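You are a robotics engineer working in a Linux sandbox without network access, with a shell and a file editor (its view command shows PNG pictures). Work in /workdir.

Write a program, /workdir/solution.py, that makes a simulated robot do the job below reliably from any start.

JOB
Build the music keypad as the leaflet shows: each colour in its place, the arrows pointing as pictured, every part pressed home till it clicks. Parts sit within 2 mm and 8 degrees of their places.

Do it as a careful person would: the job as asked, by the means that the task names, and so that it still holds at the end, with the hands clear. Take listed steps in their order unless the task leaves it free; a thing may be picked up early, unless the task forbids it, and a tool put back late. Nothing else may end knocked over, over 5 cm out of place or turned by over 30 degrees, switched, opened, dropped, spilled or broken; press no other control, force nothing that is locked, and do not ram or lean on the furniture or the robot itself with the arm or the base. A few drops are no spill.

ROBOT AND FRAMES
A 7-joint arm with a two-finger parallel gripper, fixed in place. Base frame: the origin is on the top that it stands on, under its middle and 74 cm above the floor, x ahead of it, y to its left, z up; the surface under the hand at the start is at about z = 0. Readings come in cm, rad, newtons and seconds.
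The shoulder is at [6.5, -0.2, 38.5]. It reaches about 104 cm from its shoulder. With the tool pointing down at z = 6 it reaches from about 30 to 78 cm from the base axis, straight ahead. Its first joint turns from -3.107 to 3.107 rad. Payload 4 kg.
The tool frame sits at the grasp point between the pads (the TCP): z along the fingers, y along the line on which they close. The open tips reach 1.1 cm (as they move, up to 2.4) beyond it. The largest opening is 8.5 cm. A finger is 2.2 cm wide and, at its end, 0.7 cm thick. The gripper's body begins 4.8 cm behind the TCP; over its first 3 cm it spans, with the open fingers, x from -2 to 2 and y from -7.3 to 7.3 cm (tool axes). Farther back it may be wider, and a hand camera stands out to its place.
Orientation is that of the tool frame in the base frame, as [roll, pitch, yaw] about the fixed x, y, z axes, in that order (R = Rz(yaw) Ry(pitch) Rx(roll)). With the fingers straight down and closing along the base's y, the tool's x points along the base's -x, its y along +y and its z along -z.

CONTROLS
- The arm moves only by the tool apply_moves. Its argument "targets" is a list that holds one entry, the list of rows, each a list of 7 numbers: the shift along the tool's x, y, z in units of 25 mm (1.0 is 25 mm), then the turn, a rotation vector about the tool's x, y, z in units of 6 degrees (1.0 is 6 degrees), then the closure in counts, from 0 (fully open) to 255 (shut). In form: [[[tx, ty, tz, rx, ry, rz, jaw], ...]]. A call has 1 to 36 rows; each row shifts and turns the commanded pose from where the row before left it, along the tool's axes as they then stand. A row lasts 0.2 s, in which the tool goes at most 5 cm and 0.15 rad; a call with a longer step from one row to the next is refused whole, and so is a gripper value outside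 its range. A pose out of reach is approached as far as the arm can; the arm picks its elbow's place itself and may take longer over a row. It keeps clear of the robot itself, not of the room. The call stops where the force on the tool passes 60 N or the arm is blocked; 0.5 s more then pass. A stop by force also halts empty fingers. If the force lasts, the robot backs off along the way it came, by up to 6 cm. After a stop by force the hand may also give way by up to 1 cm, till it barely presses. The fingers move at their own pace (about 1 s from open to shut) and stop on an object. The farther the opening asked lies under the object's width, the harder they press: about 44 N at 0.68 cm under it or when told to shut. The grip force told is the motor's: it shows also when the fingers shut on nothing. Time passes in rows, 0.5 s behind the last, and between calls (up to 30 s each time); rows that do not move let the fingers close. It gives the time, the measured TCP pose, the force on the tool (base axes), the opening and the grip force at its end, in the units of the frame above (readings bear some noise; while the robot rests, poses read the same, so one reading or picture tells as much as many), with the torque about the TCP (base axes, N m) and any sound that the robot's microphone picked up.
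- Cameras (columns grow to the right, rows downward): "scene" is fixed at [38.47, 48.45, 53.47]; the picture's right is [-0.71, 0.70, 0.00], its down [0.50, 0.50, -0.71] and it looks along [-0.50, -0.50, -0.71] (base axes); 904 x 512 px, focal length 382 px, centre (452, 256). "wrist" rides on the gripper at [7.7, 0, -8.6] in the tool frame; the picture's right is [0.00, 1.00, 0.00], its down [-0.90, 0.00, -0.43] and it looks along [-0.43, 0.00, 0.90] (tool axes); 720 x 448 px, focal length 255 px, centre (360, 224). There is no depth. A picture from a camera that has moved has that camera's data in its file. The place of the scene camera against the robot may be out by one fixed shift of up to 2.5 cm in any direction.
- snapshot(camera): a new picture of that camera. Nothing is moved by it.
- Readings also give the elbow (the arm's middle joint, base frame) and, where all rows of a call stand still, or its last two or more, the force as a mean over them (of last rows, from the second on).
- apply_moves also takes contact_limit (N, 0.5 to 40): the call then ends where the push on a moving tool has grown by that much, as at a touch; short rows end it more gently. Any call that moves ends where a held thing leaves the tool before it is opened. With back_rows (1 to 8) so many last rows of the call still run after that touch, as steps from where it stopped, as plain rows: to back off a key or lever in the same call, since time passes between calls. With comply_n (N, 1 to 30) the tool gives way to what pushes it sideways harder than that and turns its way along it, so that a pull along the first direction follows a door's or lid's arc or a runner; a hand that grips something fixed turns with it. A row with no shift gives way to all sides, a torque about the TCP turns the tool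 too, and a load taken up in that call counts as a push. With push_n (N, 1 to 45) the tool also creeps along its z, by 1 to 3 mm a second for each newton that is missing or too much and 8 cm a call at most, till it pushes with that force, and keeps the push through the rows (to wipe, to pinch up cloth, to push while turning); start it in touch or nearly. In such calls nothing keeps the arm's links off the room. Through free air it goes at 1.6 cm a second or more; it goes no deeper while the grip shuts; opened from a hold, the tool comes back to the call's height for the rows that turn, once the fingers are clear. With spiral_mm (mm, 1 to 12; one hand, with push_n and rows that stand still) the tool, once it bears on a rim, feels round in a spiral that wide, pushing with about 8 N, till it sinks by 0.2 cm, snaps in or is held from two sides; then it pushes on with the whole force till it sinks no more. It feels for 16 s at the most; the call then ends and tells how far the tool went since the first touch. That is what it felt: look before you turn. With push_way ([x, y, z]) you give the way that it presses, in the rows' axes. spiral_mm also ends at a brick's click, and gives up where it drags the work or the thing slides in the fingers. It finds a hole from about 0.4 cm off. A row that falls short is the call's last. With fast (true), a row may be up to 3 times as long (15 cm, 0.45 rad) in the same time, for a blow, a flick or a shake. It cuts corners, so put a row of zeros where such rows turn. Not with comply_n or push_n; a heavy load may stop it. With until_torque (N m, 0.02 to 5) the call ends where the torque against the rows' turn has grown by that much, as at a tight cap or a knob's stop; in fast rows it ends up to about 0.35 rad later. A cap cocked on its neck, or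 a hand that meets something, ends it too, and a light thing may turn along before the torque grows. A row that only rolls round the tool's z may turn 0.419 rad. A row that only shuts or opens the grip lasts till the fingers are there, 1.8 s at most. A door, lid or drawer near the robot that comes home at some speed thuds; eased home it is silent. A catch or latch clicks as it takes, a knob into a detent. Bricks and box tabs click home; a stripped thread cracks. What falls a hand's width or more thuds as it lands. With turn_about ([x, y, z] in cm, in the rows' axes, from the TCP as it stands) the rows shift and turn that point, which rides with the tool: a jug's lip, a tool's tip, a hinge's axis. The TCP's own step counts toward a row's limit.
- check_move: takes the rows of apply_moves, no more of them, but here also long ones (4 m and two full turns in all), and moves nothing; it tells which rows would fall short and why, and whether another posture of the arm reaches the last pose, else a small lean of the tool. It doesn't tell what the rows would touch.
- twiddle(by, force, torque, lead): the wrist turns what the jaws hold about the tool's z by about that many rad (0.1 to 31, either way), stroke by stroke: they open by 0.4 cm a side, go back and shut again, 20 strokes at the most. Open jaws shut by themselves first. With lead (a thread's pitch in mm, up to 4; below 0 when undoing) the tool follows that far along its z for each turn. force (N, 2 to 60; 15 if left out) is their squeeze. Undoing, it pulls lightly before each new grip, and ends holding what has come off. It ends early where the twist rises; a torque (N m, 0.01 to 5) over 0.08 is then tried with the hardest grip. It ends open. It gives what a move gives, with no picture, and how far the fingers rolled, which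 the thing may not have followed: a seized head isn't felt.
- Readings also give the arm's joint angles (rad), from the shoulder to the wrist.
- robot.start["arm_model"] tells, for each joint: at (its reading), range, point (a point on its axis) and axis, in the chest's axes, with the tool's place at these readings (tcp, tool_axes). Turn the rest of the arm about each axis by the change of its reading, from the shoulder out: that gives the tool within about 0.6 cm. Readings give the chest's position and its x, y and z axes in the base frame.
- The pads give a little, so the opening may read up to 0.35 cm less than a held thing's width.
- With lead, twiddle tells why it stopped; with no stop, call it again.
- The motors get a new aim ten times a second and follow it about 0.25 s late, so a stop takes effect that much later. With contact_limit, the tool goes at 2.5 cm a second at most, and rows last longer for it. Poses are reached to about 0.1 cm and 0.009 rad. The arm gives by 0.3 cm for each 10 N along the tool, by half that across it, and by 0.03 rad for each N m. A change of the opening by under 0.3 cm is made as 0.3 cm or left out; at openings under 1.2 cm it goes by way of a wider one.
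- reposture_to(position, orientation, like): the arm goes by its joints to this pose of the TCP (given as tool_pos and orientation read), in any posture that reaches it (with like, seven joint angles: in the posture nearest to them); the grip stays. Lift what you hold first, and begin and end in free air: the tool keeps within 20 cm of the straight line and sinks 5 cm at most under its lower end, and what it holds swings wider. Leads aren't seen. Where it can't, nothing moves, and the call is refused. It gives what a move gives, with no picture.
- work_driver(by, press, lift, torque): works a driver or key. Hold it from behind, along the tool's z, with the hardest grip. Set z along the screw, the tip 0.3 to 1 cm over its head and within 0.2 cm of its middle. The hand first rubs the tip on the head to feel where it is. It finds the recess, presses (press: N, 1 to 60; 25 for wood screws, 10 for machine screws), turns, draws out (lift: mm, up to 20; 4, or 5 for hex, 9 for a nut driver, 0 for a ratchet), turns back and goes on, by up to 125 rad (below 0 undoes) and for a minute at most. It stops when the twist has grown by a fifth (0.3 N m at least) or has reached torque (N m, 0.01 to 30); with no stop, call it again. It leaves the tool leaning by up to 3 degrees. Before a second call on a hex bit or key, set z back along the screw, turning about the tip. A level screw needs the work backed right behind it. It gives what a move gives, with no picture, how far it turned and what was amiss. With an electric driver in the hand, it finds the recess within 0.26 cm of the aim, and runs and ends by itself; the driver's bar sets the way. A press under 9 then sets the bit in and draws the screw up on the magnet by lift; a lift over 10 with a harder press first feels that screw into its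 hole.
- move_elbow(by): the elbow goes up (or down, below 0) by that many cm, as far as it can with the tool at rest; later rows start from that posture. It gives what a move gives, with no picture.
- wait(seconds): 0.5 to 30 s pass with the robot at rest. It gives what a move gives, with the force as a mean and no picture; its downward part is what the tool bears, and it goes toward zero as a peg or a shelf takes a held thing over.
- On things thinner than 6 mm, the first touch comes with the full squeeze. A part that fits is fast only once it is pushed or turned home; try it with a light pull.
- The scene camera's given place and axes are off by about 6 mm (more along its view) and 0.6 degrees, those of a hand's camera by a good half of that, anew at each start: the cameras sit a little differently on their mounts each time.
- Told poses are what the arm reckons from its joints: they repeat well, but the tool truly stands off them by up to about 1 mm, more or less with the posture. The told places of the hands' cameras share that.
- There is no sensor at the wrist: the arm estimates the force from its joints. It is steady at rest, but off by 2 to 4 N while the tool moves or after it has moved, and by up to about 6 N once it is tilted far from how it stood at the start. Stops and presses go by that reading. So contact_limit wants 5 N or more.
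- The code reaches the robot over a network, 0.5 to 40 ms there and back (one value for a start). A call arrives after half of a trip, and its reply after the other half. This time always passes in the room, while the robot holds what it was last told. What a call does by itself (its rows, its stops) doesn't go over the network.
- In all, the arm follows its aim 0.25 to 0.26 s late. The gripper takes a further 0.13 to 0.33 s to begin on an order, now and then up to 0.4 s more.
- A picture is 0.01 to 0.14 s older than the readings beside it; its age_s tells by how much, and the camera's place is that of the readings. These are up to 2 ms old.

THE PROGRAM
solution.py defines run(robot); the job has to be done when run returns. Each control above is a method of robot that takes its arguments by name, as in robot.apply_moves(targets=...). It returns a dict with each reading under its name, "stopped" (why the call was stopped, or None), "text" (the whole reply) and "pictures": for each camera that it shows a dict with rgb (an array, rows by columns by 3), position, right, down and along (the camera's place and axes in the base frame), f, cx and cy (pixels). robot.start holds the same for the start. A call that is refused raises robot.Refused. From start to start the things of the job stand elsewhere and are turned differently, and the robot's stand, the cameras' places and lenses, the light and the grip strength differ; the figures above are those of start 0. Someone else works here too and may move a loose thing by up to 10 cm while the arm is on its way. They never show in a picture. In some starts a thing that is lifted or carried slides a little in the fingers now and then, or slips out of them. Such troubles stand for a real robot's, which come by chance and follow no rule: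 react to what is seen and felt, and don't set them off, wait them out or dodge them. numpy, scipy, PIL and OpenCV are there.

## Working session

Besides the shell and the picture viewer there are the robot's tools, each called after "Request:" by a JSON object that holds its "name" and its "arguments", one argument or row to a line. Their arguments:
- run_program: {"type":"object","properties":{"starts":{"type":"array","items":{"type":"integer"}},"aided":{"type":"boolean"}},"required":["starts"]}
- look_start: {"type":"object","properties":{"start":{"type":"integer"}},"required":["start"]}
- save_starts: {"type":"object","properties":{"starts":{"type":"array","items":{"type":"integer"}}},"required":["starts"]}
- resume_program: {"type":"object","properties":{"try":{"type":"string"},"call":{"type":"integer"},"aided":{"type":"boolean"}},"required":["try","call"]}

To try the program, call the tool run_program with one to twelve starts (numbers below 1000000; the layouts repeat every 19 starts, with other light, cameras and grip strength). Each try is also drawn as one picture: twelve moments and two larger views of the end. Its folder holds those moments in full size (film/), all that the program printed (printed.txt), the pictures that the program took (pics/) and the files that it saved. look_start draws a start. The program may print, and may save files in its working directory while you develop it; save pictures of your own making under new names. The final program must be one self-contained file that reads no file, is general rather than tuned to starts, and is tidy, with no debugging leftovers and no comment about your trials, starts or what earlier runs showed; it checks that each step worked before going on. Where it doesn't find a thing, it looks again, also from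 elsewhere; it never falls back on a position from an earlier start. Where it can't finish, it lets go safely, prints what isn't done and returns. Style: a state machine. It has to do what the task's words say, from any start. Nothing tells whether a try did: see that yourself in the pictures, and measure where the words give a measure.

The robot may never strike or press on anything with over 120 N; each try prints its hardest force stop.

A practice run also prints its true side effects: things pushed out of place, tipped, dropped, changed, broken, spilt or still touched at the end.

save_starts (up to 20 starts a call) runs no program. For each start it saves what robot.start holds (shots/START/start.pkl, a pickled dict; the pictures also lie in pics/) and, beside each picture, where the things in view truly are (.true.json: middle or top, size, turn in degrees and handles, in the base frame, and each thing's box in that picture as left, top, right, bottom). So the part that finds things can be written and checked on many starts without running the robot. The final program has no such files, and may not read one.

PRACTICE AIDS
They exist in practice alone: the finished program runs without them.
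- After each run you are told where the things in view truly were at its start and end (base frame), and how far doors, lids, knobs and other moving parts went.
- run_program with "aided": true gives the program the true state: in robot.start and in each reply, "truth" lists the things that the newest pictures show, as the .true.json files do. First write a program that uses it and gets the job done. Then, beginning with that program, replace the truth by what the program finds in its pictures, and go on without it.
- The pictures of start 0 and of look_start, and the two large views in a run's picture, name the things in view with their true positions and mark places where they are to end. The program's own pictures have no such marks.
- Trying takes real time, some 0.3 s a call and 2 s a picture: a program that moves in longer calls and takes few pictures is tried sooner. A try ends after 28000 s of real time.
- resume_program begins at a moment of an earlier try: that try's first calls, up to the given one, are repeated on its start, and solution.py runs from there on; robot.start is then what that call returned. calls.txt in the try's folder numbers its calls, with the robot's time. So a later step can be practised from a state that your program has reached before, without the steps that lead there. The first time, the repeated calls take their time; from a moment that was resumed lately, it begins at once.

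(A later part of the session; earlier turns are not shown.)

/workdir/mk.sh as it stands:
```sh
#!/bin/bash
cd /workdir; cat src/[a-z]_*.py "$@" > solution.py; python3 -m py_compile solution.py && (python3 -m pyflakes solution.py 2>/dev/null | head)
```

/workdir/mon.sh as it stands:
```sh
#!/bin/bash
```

Request:
{"name": "run_program", "arguments": {
  "starts": [157,158,159,160,161,162],
  "aided": true
}}

```text
start 157: the program ran to its end; ended at 838 s after 536 calls; force stops 0; side effects: none; picture: runs/033_start157/film.png
truly, at the start (base frame, cm): keypad case middle [26.5, 22.4, 1.4], turned -7.0 degrees; blue key switch middle [25.2, 14.3, 0.9], turned 113.0 degrees; teal key cap middle [45.6, 2.0, 0.5], turned -27.0 degrees; red key switch middle [36.8, 22.9, 0.9], turned 79.0 degrees; white key cap middle [38.8, 27.6, 0.5], turned -132.0 degrees; yellow key switch middle [32.5, 11.2, 0.9], turned -111.0 degrees; pink key cap middle [16.4, 21.7, 0.5], turned -107.0 degrees; green key switch middle [16.0, 10.2, 0.9], turned -49.0 degrees; orange key cap middle [39.4, 37.3, 0.5], turned -68.0 degrees; volume knob middle [31.3, 32.8, 0.8], turned 13.0 degrees
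truly, at the end (base frame, cm): keypad case middle [26.9, 22.2, 1.4], turned -8.0 degrees; teal key cap middle [22.8, 22.7, 2.9], turned -8.0 degrees; white key cap middle [24.7, 22.5, 2.9], turned -8.0 degrees; pink key cap middle [26.6, 22.2, 2.9], turned 171.0 degrees; orange key cap middle [28.5, 21.9, 2.9], turned -8.0 degrees; volume knob middle [31.2, 21.5, 2.5], turned -31.0 degrees; switch holder middle [5.0, 18.7, 0.4], turned 5.0 degrees; keypad leaflet middle [8.2, 47.2, 13.3], turned 4.0 degrees
insert: the red switch slipped out
insert: the green switch slipped out
insert: the teal cap slipped out
insert: the orange cap slipped out
insert: the knob slipped out
The keypad is built.
{'red switch set down': 2, 'green switch set down': 3, 'teal cap set down': 1, 'orange cap set down': 1} calls 536 pics 141 t 838.4 cpu 97 maxf 26 MB 377

start 158: the program ran to its end; ended at 2126 s after 1217 calls; force stops 0; side effects: none; picture: runs/033_start158/film.png
truly, at the start (base frame, cm): keypad case middle [34.0, -22.0, 1.4], turned -75.0 degrees; blue key switch middle [19.2, -38.4, 0.9], turned 54.0 degrees; teal key cap middle [3.5, -26.7, 0.5], turned 17.0 degrees; red key switch middle [23.0, -37.2, 0.9], turned -85.0 degrees; white key cap middle [20.5, -23.1, 0.5], turned -48.0 degrees; yellow key switch middle [14.6, -29.6, 0.9], turned 13.0 degrees; pink key cap middle [8.6, -49.7, 0.5], turned -144.0 degrees; green key switch middle [6.8, -36.1, 0.9], turned -142.0 degrees; orange key cap middle [19.9, -47.1, 0.5], turned -164.0 degrees; volume knob middle [31.5, -43.0, 0.8], turned 16.0 degrees; keypad leaflet middle [50.6, -26.9, 13.3], turned -89.0 degrees; switch holder middle [18.8, -14.0, 0.4], turned -89.0 degrees
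truly, at the end (base frame, cm): 
insert: the red switch slipped out
insert: the green switch slipped out
insert: the teal cap slipped out
carry: the teal cap slipped out
insert: the orange cap slipped out
insert: the orange cap slid in the fingers
insert: the orange cap slid in the fingers
insert: the knob slipped out
seek: the arm did not get there
seek: the knob is not in sight
seek: the knob is not in sight
choose: no way to take the knob
choose: no way to take the knob
seek: the knob is not in sight
seek: the knob is not in sight
choose: no way to take the knob
Not fitted: knob
{'red switch set down': 3, 'green switch set down': 1, 'teal cap set down': 2, 'orange cap set down': 5} calls 1217 pics 434 t 2126.3 cpu 158 maxf 30 MB 567

start 159: the program ran to its end; ended at 1055 s after 654 calls; force stops 0; side effects: none; picture: runs/033_start159/film.png
truly, at the start (base frame, cm): keypad case middle [57.3, 6.4, 1.4], turned 21.0 degrees; blue key switch middle [51.0, -3.1, 0.9], turned 99.0 degrees; teal key cap middle [72.3, 12.6, 0.5], turned -179.0 degrees; red key switch middle [68.4, -1.9, 0.9], turned 67.0 degrees; white key cap middle [54.5, -9.8, 0.5], turned -62.0 degrees; yellow key switch middle [69.2, 8.6, 0.9], turned -107.0 degrees; pink key cap middle [75.6, -5.2, 0.5], turned 46.0 degrees; green key switch middle [38.3, 12.6, 0.9], turned 83.0 degrees; orange key cap middle [48.8, -16.1, 0.5], turned -75.0 degrees; volume knob middle [55.1, -4.1, 0.8], turned -68.0 degrees; keypad leaflet middle [50.2, 29.4, 13.3], turned 0.0 degrees; switch holder middle [39.9, 2.7, 0.4], turned 0.0 degrees
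truly, at the end (base frame, cm): keypad case middle [56.3, 6.0, 1.4], turned 21.0 degrees; teal key cap middle [52.5, 4.5, 2.9], turned 22.0 degrees; white key cap middle [54.3, 5.2, 2.9], turned 21.0 degrees; pink key cap middle [56.1, 5.9, 2.9], turned 111.0 degrees; orange key cap middle [57.8, 6.6, 2.9], turned 22.0 degrees; volume knob middle [60.4, 7.6, 2.5], turned -108.0 degrees; switch holder middle [39.9, 2.7, 0.4], turned 0.0 degrees; keypad leaflet middle [50.2, 29.4, 13.3], turned 0.0 degrees
insert: the red switch slipped out
insert: the green switch slipped out
insert: the teal cap slipped out
insert: the orange cap slipped out
insert: the knob slipped out
grasp: the fingers met something
grasp: the fingers met something
grasp: the fingers met something
The keypad is built.
{'red switch set down': 2, 'green switch set down': 2, 'teal cap set down': 3, 'orange cap set down': 2, 'knob set down': 2} calls 654 pics 172 t 1054.7 cpu 116 maxf 26 MB 446

start 160: the program ran to its end; ended at 1293 s after 779 calls; force stops 0; side effects: none; picture: runs/033_start160/film.png
truly, at the start (base frame, cm): keypad case middle [14.6, -31.6, 1.4], turned -56.0 degrees; blue key switch middle [25.5, -9.8, 0.9], turned 1.0 degrees; teal key cap middle [41.0, -26.0, 0.5], turned -106.0 degrees; red key switch middle [28.2, -13.1, 0.9], turned 6.0 degrees; white key cap middle [24.9, -28.7, 0.5], turned 128.0 degrees; yellow key switch middle [38.7, -14.2, 0.9], turned -21.0 degrees; pink key cap middle [20.7, -18.1, 0.5], turned -69.0 degrees; green key switch middle [19.8, -9.1, 0.9], turned 125.0 degrees; orange key cap middle [44.5, -33.1, 0.5], turned -43.0 degrees; volume knob middle [27.3, -4.2, 0.8], turned 114.0 degrees; keypad leaflet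 middle [51.2, 5.0, 13.3], turned -40.0 degrees
truly, at the end (base frame, cm): keypad case middle [15.7, -31.4, 1.4], turned -57.0 degrees; teal key cap middle [13.4, -28.0, 2.9], turned -57.0 degrees; white key cap middle [14.5, -29.5, 2.9], turned -56.0 degrees; pink key cap middle [15.5, -31.1, 2.9], turned -57.0 degrees; orange key cap middle [16.6, -32.7, 2.9], turned -58.0 degrees; volume knob middle [18.1, -35.1, 2.5], turned 45.0 degrees; switch holder middle [17.7, 3.5, 0.4], turned -49.0 degrees
press: the blue switch did not click
insert: the red switch slipped out
set_down: the red switch slipped out
insert: the green switch slipped out
insert: the teal cap slipped out
set_down: the teal cap slipped out
grasp: the white cap slipped out
insert: the orange cap slipped out
set_down: the orange cap slipped out
insert: the knob slipped out
The keypad is built.
{'blue switch set down': 1, 'red switch set down': 3, 'green switch set down': 3, 'white cap set down': 1, 'orange cap set down': 2, 'knob set down': 3} calls 779 pics 207 t 1292.5 cpu 156 maxf 52 MB 469

start 161: the program ran to its end; ended at 2013 s after 1025 calls; force stops 0; side effects: none; picture: runs/033_start161/film.png
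truly, at the start (base frame, cm): keypad case middle [47.9, 38.9, 1.4], turned -68.0 degrees; blue key switch middle [51.9, 27.6, 0.9], turned -100.0 degrees; teal key cap middle [57.1, 18.2, 0.5], turned -178.0 degrees; red key switch middle [53.1, 17.0, 0.9], turned 117.0 degrees; white key cap middle [58.7, 45.7, 0.5], turned -105.0 degrees; yellow key switch middle [59.8, 32.8, 0.9], turned -78.0 degrees; pink key cap middle [61.4, 21.0, 0.5], turned 178.0 degrees; green key switch middle [48.4, 24.3, 0.9], turned -106.0 degrees; orange key cap middle [43.0, 27.2, 0.5], turned -110.0 degrees; volume knob middle [68.2, 17.9, 0.8], turned 43.0 degrees; switch holder middle [35.0, 27.3, 0.4], turned 5.0 degrees
truly, at the end (base frame, cm): keypad case middle [47.2, 40.2, 1.4], turned -70.0 degrees; blue key switch middle [45.8, 44.0, 1.8], turned -160.0 degrees; teal key cap middle [49.6, 48.5, 0.5], turned -14.0 degrees; red key switch middle [46.5, 42.2, 1.8], turned -70.0 degrees; white key cap middle [58.7, 45.7, 0.5], turned -105.0 degrees; yellow key switch middle [47.1, 40.4, 1.8], turned 110.0 degrees; pink key cap middle [58.6, 11.8, 0.5], turned -173.0 degrees; green key switch middle [47.8, 38.6, 1.8], turned 110.0 degrees; orange key cap middle [43.0, 27.2, 0.5], turned -110.0 degrees; volume knob middle [68.2, 17.9, 0.8], turned 43.0 degrees; keypad leaflet middle [55.7, 60.5, 13.3], turned 9.0 degrees; switch holder middle [35.0, 27.3, 0.4], turned 5.0 degrees
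insert: the red switch slipped out
press: the yellow switch did not click
press: the yellow switch did not click
insert: the yellow switch does not go in
insert: the green switch slipped out
insert: the teal cap slipped out
grasp: the fingers met something
grasp: the fingers met something
grasp: the fingers met something
grasp: the teal cap was not gripped well
choose: no way to take the teal cap
grasp: the fingers met something
choose: no way to take the teal cap
grasp: the fingers met something
choose: no way to take the teal cap
grasp: the fingers met something
choose: no way to take the teal cap
grasp: the fingers met something
choose: no way to take the teal cap
grasp: the fingers met something
choose: no way to take the teal cap
grasp: the fingers met something
choose: no way to take the teal cap
grasp: the fingers met something
choose: no way to take the teal cap
grasp: the fingers met something
choose: no way to take the teal cap
grasp: the fingers met something
choose: no way to take the teal cap
grasp: the fingers met something
Not fitted: teal cap, white cap, pink cap, orange cap, knob
{'red switch set down': 6, 'yellow switch set down': 5, 'yellow switch>insert': 2, 'green switch set down': 4, 'green switch>insert': 1} calls 1025 pics 307 t 2013.2 cpu 347 maxf 54 MB 430

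start 162: the program ran to its end; ended at 1025 s after 550 calls; force stops 0; side effects: none; picture: runs/033_start162/film.png
truly, at the start (base frame, cm): keypad case middle [44.7, 32.0, 1.4], turned -168.0 degrees; blue key switch middle [32.9, 21.3, 0.9], turned 151.0 degrees; teal key cap middle [41.9, 1.2, 0.5], turned 28.0 degrees; red key switch middle [37.1, 7.2, 0.9], turned 87.0 degrees; white key cap middle [47.1, 7.8, 0.5], turned -11.0 degrees; yellow key switch middle [57.9, 18.7, 0.9], turned 174.0 degrees; pink key cap middle [54.4, 28.0, 0.5], turned 39.0 degrees; green key switch middle [40.0, 16.6, 0.9], turned -166.0 degrees; orange key cap middle [24.6, 32.6, 0.5], turned 27.0 degrees; volume knob middle [63.6, 17.5, 0.8], turned -113.0 degrees; keypad leaflet middle [42.2, 50.0, 13.3], turned -8.0 degrees; switch holder middle [22.1, 22.3, 0.4], turned -4.0 degrees
truly, at the end (base frame, cm): keypad case middle [45.2, 32.6, 1.4], turned -168.0 degrees; blue key switch middle [49.2, 33.5, 1.8], turned 102.0 degrees; teal key cap middle [49.7, 38.0, 0.5], turned 159.0 degrees; red key switch middle [47.3, 33.1, 1.8], turned -168.0 degrees; white key cap middle [47.1, 7.8, 0.5], turned -11.0 degrees; yellow key switch middle [45.4, 32.7, 1.8], turned -168.0 degrees; pink key cap middle [54.4, 28.0, 0.5], turned 39.0 degrees; green key switch middle [43.6, 32.3, 1.8], turned -78.0 degrees; orange key cap middle [24.6, 32.6, 0.5], turned 27.0 degrees; volume knob middle [63.6, 17.5, 0.8], turned -113.0 degrees; keypad leaflet middle [42.2, 50.0, 13.3], turned -8.0 degrees; switch holder middle [22.1, 22.3, 0.4], turned -4.0 degrees
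insert: the red switch slipped out
insert: the green switch slipped out
insert: the teal cap slipped out
choose: no way to take the teal cap
choose: no way to take the teal cap
choose: no way to take the teal cap
choose: no way to take the teal cap
choose: no way to take the teal cap
choose: no way to take the teal cap
choose: no way to take the teal cap
choose: no way to take the teal cap
choose: no way to take the teal cap
choose: no way to take the teal cap
choose: no way to take the teal cap
choose: no way to take the teal cap
choose: no way to take the teal cap
choose: no way to take the teal cap
choose: no way to take the teal cap
choose: no way to take the teal cap
choose: no way to take the teal cap
choose: no way to take the teal cap
choose: no way to take the teal cap
choose: no way to take the teal cap
choose: no way to take the teal cap
choose: no way to take the teal cap
choose: no way to take the teal cap
choose: no way to take the teal cap
Not fitted: teal cap, white cap, pink cap, orange cap, knob
{'red switch set down': 1, 'green switch set down': 2, 'teal cap set down': 1} calls 550 pics 182 t 1025.5 cpu 229 maxf 33 MB 414
```

```bash
cd /workdir && ./mk.sh && grep -c "HOOK\|Spy" solution.py; pkill -f mon.sh; nohup setsid ./mon.sh >/dev/null 2>&1 &
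```

```text
0
```

Request:
{"name": "run_program", "arguments": {
  "starts": [200,201,202,203,204,205,206,207,208,209]
}}

```text
start 200: the program ran to its end; ended at 478 s after 352 calls; force stops 0; side effects: none; picture: runs/034_start200/film.png
truly, at the start (base frame, cm): keypad case middle [44.7, 32.0, 1.4], turned -168.0 degrees; blue key switch middle [32.9, 21.3, 0.9], turned 151.0 degrees; teal key cap middle [41.9, 1.2, 0.5], turned 28.0 degrees; red key switch middle [37.1, 7.2, 0.9], turned 87.0 degrees; white key cap middle [47.1, 7.8, 0.5], turned -11.0 degrees; yellow key switch middle [57.9, 18.7, 0.9], turned 174.0 degrees; pink key cap middle [54.4, 28.0, 0.5], turned 39.0 degrees; green key switch middle [40.0, 16.6, 0.9], turned -166.0 degrees; orange key cap middle [24.6, 32.6, 0.5], turned 27.0 degrees; volume knob middle [63.6, 17.5, 0.8], turned -113.0 degrees
truly, at the end (base frame, cm): keypad case middle [45.0, 31.7, 1.4], turned -167.0 degrees; teal key cap middle [49.0, 32.6, 2.9], turned -168.0 degrees; white key cap middle [47.1, 32.2, 2.9], turned -167.0 degrees; pink key cap middle [45.3, 31.8, 2.9], turned 13.0 degrees; orange key cap middle [43.4, 31.4, 2.9], turned -167.0 degrees; volume knob middle [40.7, 30.8, 2.5], turned -110.0 degrees; keypad leaflet middle [42.2, 50.0, 13.3], turned -8.0 degrees; switch holder middle [22.1, 22.3, 0.4], turned -4.0 degrees
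grasp: the teal cap was not gripped well
The keypad is built.

start 201: the program ran to its end; ended at 340 s after 267 calls; force stops 0; side effects: none; picture: runs/034_start201/film.png
truly, at the start (base frame, cm): keypad case middle [23.2, 32.9, 1.4], turned 98.0 degrees; blue key switch middle [34.9, 13.9, 0.9], turned 48.0 degrees; teal key cap middle [30.2, 29.0, 0.5], turned -140.0 degrees; red key switch middle [30.4, 14.0, 0.9], turned 61.0 degrees; white key cap middle [34.5, 33.9, 0.5], turned 49.0 degrees; yellow key switch middle [23.4, 12.1, 0.9], turned -83.0 degrees; pink key cap middle [47.2, 15.6, 0.5], turned -177.0 degrees; green key switch middle [35.5, 19.8, 0.9], turned 13.0 degrees; orange key cap middle [53.9, 26.8, 0.5], turned -111.0 degrees; volume knob middle [38.3, 25.9, 0.8], turned -62.0 degrees
truly, at the end (base frame, cm): keypad case middle [23.2, 32.9, 1.4], turned 98.0 degrees; teal key cap middle [23.7, 28.9, 2.9], turned 98.0 degrees; white key cap middle [23.5, 30.8, 2.9], turned 97.0 degrees; pink key cap middle [23.2, 32.7, 2.9], turned -82.0 degrees; orange key cap middle [23.0, 34.5, 2.9], turned 98.0 degrees; volume knob middle [22.6, 37.3, 2.5], turned -2.0 degrees; switch holder middle [11.3, 25.4, 0.4], turned 0.0 degrees; keypad leaflet middle [30.9, 54.1, 13.3], turned 6.0 degrees
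The keypad is built.

start 202: the program ran to its end; ended at 359 s after 285 calls; force stops 0; side effects: none; picture: runs/034_start202/film.png
truly, at the start (base frame, cm): keypad case middle [33.8, 24.9, 1.4], turned 57.0 degrees; blue key switch middle [29.5, 12.7, 0.9], turned 179.0 degrees; teal key cap middle [52.4, 7.3, 0.5], turned 128.0 degrees; red key switch middle [19.7, -3.6, 0.9], turned 67.0 degrees; white key cap middle [44.6, -3.2, 0.5], turned 71.0 degrees; yellow key switch middle [27.5, 6.6, 0.9], turned -82.0 degrees; pink key cap middle [51.4, 23.0, 0.5], turned 108.0 degrees; green key switch middle [25.7, 12.5, 0.9], turned 133.0 degrees; orange key cap middle [46.4, 6.3, 0.5], turned -2.0 degrees; volume knob middle [33.8, 9.8, 0.8], turned -150.0 degrees
truly, at the end (base frame, cm): keypad case middle [33.8, 24.9, 1.4], turned 57.0 degrees; teal key cap middle [31.5, 21.5, 2.9], turned 57.0 degrees; white key cap middle [32.6, 23.1, 2.9], turned 57.0 degrees; pink key cap middle [33.6, 24.7, 2.9], turned 147.0 degrees; orange key cap middle [34.6, 26.3, 2.9], turned 57.0 degrees; volume knob middle [36.2, 28.6, 2.5], turned -115.0 degrees; keypad leaflet middle [34.4, 43.9, 13.3], turned -5.0 degrees; switch holder middle [13.9, 14.4, 0.4], turned -6.0 degrees
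The keypad is built.

start 203: the program ran to its end; ended at 472 s after 344 calls; force stops 0; side effects: none; picture: runs/034_start203/film.png
truly, at the start (base frame, cm): keypad case middle [39.6, 34.5, 1.4], turned -116.0 degrees; blue key switch middle [46.4, 27.8, 0.9], turned 98.0 degrees; teal key cap middle [47.1, 13.4, 0.5], turned 59.0 degrees; red key switch middle [44.5, 20.2, 0.9], turned 3.0 degrees; white key cap middle [49.8, 30.3, 0.5], turned 38.0 degrees; pink key cap middle [54.0, 35.9, 0.5], turned -88.0 degrees; green key switch middle [66.6, 34.8, 0.9], turned -15.0 degrees; orange key cap middle [60.4, 50.9, 0.5], turned -118.0 degrees; volume knob middle [50.7, 49.8, 0.8], turned 36.0 degrees; keypad leaflet middle [22.2, 47.8, 13.3], turned 60.0 degrees; switch holder middle [34.4, 18.0, 0.4], turned 49.0 degrees
truly, at the end (base frame, cm): keypad case middle [39.6, 34.5, 1.4], turned -117.0 degrees; teal key cap middle [41.5, 38.2, 2.9], turned -117.0 degrees; white key cap middle [40.6, 36.5, 2.9], turned -117.0 degrees; pink key cap middle [39.8, 34.8, 2.9], turned -27.0 degrees; orange key cap middle [38.9, 33.1, 2.9], turned -116.0 degrees; volume knob middle [37.7, 30.6, 2.5], turned 53.0 degrees; switch holder middle [34.4, 18.0, 0.4], turned 49.0 degrees; keypad leaflet middle [22.2, 47.8, 13.3], turned 60.0 degrees
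carry: the white cap slipped out
carry: the white cap slipped out
The keypad is built.

start 204: the program ran to its end; ended at 428 s after 331 calls; force stops 0; side effects: none; picture: runs/034_start204/film.png
truly, at the start (base frame, cm): keypad case middle [18.3, -33.5, 1.4], turned -67.0 degrees; blue key switch middle [28.7, -22.6, 0.9], turned 91.0 degrees; teal key cap middle [16.7, -48.7, 0.5], turned 23.0 degrees; red key switch middle [27.4, -31.8, 0.9], turned -96.0 degrees; white key cap middle [6.8, -26.0, 0.5], turned 71.0 degrees; yellow key switch middle [25.4, -40.9, 0.9], turned -23.0 degrees; pink key cap middle [19.4, -52.8, 0.5], turned -7.0 degrees; green key switch middle [-2.0, -40.7, 0.9], turned -5.0 degrees; orange key cap middle [8.2, -38.0, 0.5], turned 78.0 degrees; volume knob middle [10.2, -59.7, 0.8], turned 137.0 degrees; keypad leaflet middle [45.4, -30.0, 13.3], turned -104.0 degrees
truly, at the end (base frame, cm): keypad case middle [18.3, -33.4, 1.4], turned -68.0 degrees; teal key cap middle [16.8, -29.7, 2.9], turned -68.0 degrees; white key cap middle [17.5, -31.4, 2.9], turned -68.0 degrees; pink key cap middle [18.2, -33.2, 2.9], turned 22.0 degrees; orange key cap middle [18.9, -34.9, 2.9], turned -67.0 degrees; volume knob middle [20.0, -37.5, 2.5], turned 152.0 degrees; switch holder middle [18.7, -15.5, 0.4], turned -91.0 degrees; keypad leaflet middle [45.4, -30.0, 13.3], turned -104.0 degrees
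insert: the white cap slid in the fingers
The keypad is built.

start 205: the program ran to its end; ended at 360 s after 277 calls; force stops 0; side effects: none; picture: runs/034_start205/film.png
truly, at the start (base frame, cm): keypad case middle [28.4, -48.0, 1.4], turned -117.0 degrees; blue key switch middle [36.6, -12.9, 0.9], turned -9.0 degrees; teal key cap middle [29.4, -21.8, 0.5], turned 131.0 degrees; red key switch middle [18.6, -25.9, 0.9], turned -46.0 degrees; white key cap middle [31.1, -1.7, 0.5], turned -103.0 degrees; yellow key switch middle [28.6, -28.2, 0.9], turned 171.0 degrees; pink key cap middle [18.6, -21.0, 0.5], turned 7.0 degrees; green key switch middle [19.8, -16.9, 0.9], turned 162.0 degrees; orange key cap middle [17.2, -45.5, 0.5], turned 176.0 degrees; volume knob middle [38.4, -24.5, 0.8], turned 36.0 degrees; keypad leaflet middle [54.9, -23.9, 13.3], turned -93.0 degrees; switch holder middle [24.2, -6.2, 0.4], turned -85.0 degrees
truly, at the end (base frame, cm): keypad case middle [28.4, -48.0, 1.4], turned -117.0 degrees; teal key cap middle [30.3, -44.4, 2.9], turned -117.0 degrees; white key cap middle [29.4, -46.1, 2.9], turned -118.0 degrees; pink key cap middle [28.5, -47.8, 2.9], turned -25.0 degrees; orange key cap middle [27.7, -49.5, 2.9], turned -117.0 degrees; volume knob middle [26.4, -51.9, 2.5], turned -43.0 degrees; keypad leaflet middle [54.9, -23.9, 13.3], turned -93.0 degrees; switch holder middle [24.2, -6.2, 0.4], turned -85.0 degrees
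The keypad is built.

start 206: the program ran to its end; ended at 428 s after 322 calls; force stops 0; side effects: none; picture: runs/034_start206/film.png
truly, at the start (base frame, cm): keypad case middle [34.9, 14.5, 1.4], turned 51.0 degrees; blue key switch middle [2.0, 23.4, 0.9], turned 19.0 degrees; teal key cap middle [48.0, 13.4, 0.5], turned 74.0 degrees; red key switch middle [43.2, 28.4, 0.9], turned 31.0 degrees; white key cap middle [50.4, 25.4, 0.5], turned 139.0 degrees; yellow key switch middle [45.5, 23.6, 0.9], turned -1.0 degrees; pink key cap middle [59.0, 26.5, 0.5], turned 122.0 degrees; green key switch middle [22.2, 34.0, 0.9], turned -51.0 degrees; orange key cap middle [52.6, 19.4, 0.5], turned 39.0 degrees; volume knob middle [30.6, 24.2, 0.8], turned 128.0 degrees; keypad leaflet middle [21.4, 52.6, 13.3], turned 9.0 degrees; switch holder middle [15.3, 22.7, 0.4], turned 3.0 degrees
truly, at the end (base frame, cm): keypad case middle [34.9, 14.6, 1.4], turned 51.0 degrees; teal key cap middle [32.3, 11.4, 2.9], turned 51.0 degrees; white key cap middle [33.5, 12.9, 2.9], turned 51.0 degrees; pink key cap middle [34.7, 14.3, 2.9], turned 141.0 degrees; orange key cap middle [35.9, 15.8, 2.9], turned 51.0 degrees; volume knob middle [37.7, 18.0, 2.5], turned 134.0 degrees; switch holder middle [15.3, 22.7, 0.4], turned 3.0 degrees; keypad leaflet middle [21.4, 52.6, 13.3], turned 9.0 degrees
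The keypad is built.

start 207: the program ran to its end; ended at 359 s after 280 calls; force stops 0; side effects: none; picture: runs/034_start207/film.png
truly, at the start (base frame, cm): keypad case middle [56.5, 45.5, 1.4], turned 120.0 degrees; blue key switch middle [30.5, 47.0, 0.9], turned 9.0 degrees; teal key cap middle [41.0, 32.5, 0.5], turned -173.0 degrees; red key switch middle [49.1, 36.4, 0.9], turned 145.0 degrees; white key cap middle [60.4, 14.1, 0.5], turned 166.0 degrees; yellow key switch middle [48.5, 30.7, 0.9], turned -93.0 degrees; pink key cap middle [72.7, 24.4, 0.5], turned -166.0 degrees; green key switch middle [59.1, 20.6, 0.9], turned 37.0 degrees; orange key cap middle [44.7, 42.1, 0.5], turned -37.0 degrees; volume knob middle [58.4, 30.7, 0.8], turned 124.0 degrees; switch holder middle [31.7, 32.0, 0.4], turned 2.0 degrees
truly, at the end (base frame, cm): keypad case middle [56.5, 45.6, 1.4], turned 120.0 degrees; teal key cap middle [58.6, 42.0, 2.9], turned 120.0 degrees; white key cap middle [57.6, 43.7, 2.9], turned 120.0 degrees; pink key cap middle [56.7, 45.3, 2.9], turned -60.0 degrees; orange key cap middle [55.7, 47.0, 2.9], turned 120.0 degrees; volume knob middle [54.3, 49.4, 2.5], turned -155.0 degrees; keypad leaflet middle [49.2, 64.4, 13.3], turned 4.0 degrees; switch holder middle [31.7, 32.0, 0.4], turned 2.0 degrees
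The keypad is built.

start 208: the program ran to its end; ended at 491 s after 335 calls; force stops 0; side effects: none; picture: runs/034_start208/film.png
truly, at the start (base frame, cm): keypad case middle [32.8, 31.6, 1.4], turned 12.0 degrees; blue key switch middle [17.8, 26.2, 0.9], turned 164.0 degrees; teal key cap middle [18.1, 22.7, 0.5], turned 90.0 degrees; red key switch middle [32.9, 23.4, 0.9], turned -94.0 degrees; white key cap middle [31.3, 10.3, 0.5], turned -161.0 degrees; yellow key switch middle [16.2, 13.1, 0.9], turned 22.0 degrees; pink key cap middle [56.8, 30.1, 0.5], turned -134.0 degrees; green key switch middle [30.2, 5.2, 0.9], turned -17.0 degrees; orange key cap middle [23.2, 31.8, 0.5], turned -52.0 degrees; volume knob middle [31.1, 16.5, 0.8], turned -14.0 degrees; keypad leaflet middle [26.9, 52.6, 13.3], turned -4.0 degrees; switch holder middle [8.7, 22.3, 0.4], turned 6.0 degrees
truly, at the end (base frame, cm): keypad case middle [32.8, 31.6, 1.4], turned 12.0 degrees; teal key cap middle [28.7, 30.8, 2.9], turned 12.0 degrees; white key cap middle [30.6, 31.2, 2.9], turned 12.0 degrees; pink key cap middle [32.5, 31.6, 2.9], turned -168.0 degrees; orange key cap middle [34.3, 32.0, 2.9], turned 12.0 degrees; volume knob middle [37.1, 32.5, 2.5], turned -32.0 degrees; keypad leaflet middle [26.9, 52.6, 13.3], turned -4.0 degrees; switch holder middle [8.7, 22.3, 0.4], turned 6.0 degrees
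The keypad is built.

start 209: the program ran to its end; ended at 550 s after 354 calls; force stops 0; side effects: none; picture: runs/034_start209/film.png
truly, at the start (base frame, cm): keypad case middle [36.1, 1.8, 1.4], turned -93.0 degrees; blue key switch middle [8.8, 29.7, 0.9], turned -116.0 degrees; teal key cap middle [43.0, 20.4, 0.5], turned 178.0 degrees; red key switch middle [25.1, 14.6, 0.9], turned -75.0 degrees; white key cap middle [41.3, 12.2, 0.5], turned -37.0 degrees; yellow key switch middle [26.6, 10.6, 0.9], turned 38.0 degrees; pink key cap middle [26.4, 27.6, 0.5], turned -165.0 degrees; green key switch middle [33.7, 22.0, 0.9], turned 27.0 degrees; orange key cap middle [21.1, 25.1, 0.5], turned 149.0 degrees; volume knob middle [12.5, 23.1, 0.8], turned -35.0 degrees
truly, at the end (base frame, cm): keypad case middle [36.1, 1.9, 1.4], turned -93.0 degrees; teal key cap middle [36.3, 6.0, 2.9], turned -92.0 degrees; white key cap middle [36.2, 4.1, 2.9], turned -93.0 degrees; pink key cap middle [36.1, 2.2, 2.9], turned 87.0 degrees; orange key cap middle [36.0, 0.3, 2.9], turned -93.0 degrees; volume knob middle [35.9, -2.5, 2.5], turned 157.0 degrees; switch holder middle [4.3, 18.1, 0.4], turned 5.0 degrees
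insert: the blue switch slid in the fingers
grasp: the pink cap is no longer where it was
The keypad is built.
```

```bash
cd /workdir && pkill -f mon.sh; ls; ls runs | tail -30; wc -l solution.py src/*.py; cat mk.sh; free -m
```

```text
__pycache__
cal7.npy
cal7b.npy
chk.py
col.py
data.py
e1.py
e2.py
e3.py
ed.py
g1.py
g2.py
g3.py
g4.py
geo.py
groups.pkl
icons.pkl
lay.py
lib0.py
lst.py
m1.py
m2.py
mk.sh
mon.sh
mont.py
mounts.pkl
o1.txt
o2.txt
pics
runs
shots
solution.py
src
src_018
src_023
src_027
src_029
src_032
start0
sv
t1.py
t10.py
t11.py
t12.py
t13.py
t14.py
t15.py
t16.py
t17.py
t18.py
t19.py
t2.py
t20.py
t21.py
t22.py
t23.py
t24.py
t3.py
t4.py
t5.py
t6.py
t7.py
t8.py
t9.py
v
viz.py
031_start150
031_start151
032_start140
032_start141
032_start142
032_start144
032_start146
032_start147
032_start150
032_start152
032_start153
032_start154
032_start155
032_start156
033_start157
033_start158
033_start159
033_start160
033_start161
033_start162
034_start200
034_start201
034_start202
034_start203
034_start204
034_start205
034_start206
034_start207
034_start208
034_start209
  2016 solution.py
   112 src/a_frames.py
   288 src/b_room.py
   147 src/c_view.py
   142 src/d_find.py
    56 src/dev_collect.py
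    17 src/dev_drop.py
   106 src/dev_run.py
     3 src/dev_t.py
   253 src/e_shape.py
   218 src/f_parts.py
   218 src/g_plan.py
   291 src/h_bench.py
   347 src/i_job.py
  4214 total
#!/bin/bash
cd /workdir; cat src/[a-z]_*.py "$@" > solution.py; python3 -m py_compile solution.py && (python3 -m pyflakes solution.py 2>/dev/null | head)
               total        used        free      shared  buff/cache   available
Mem:            3984         355        3494          13         371        3629
Swap:              0           0           0
```

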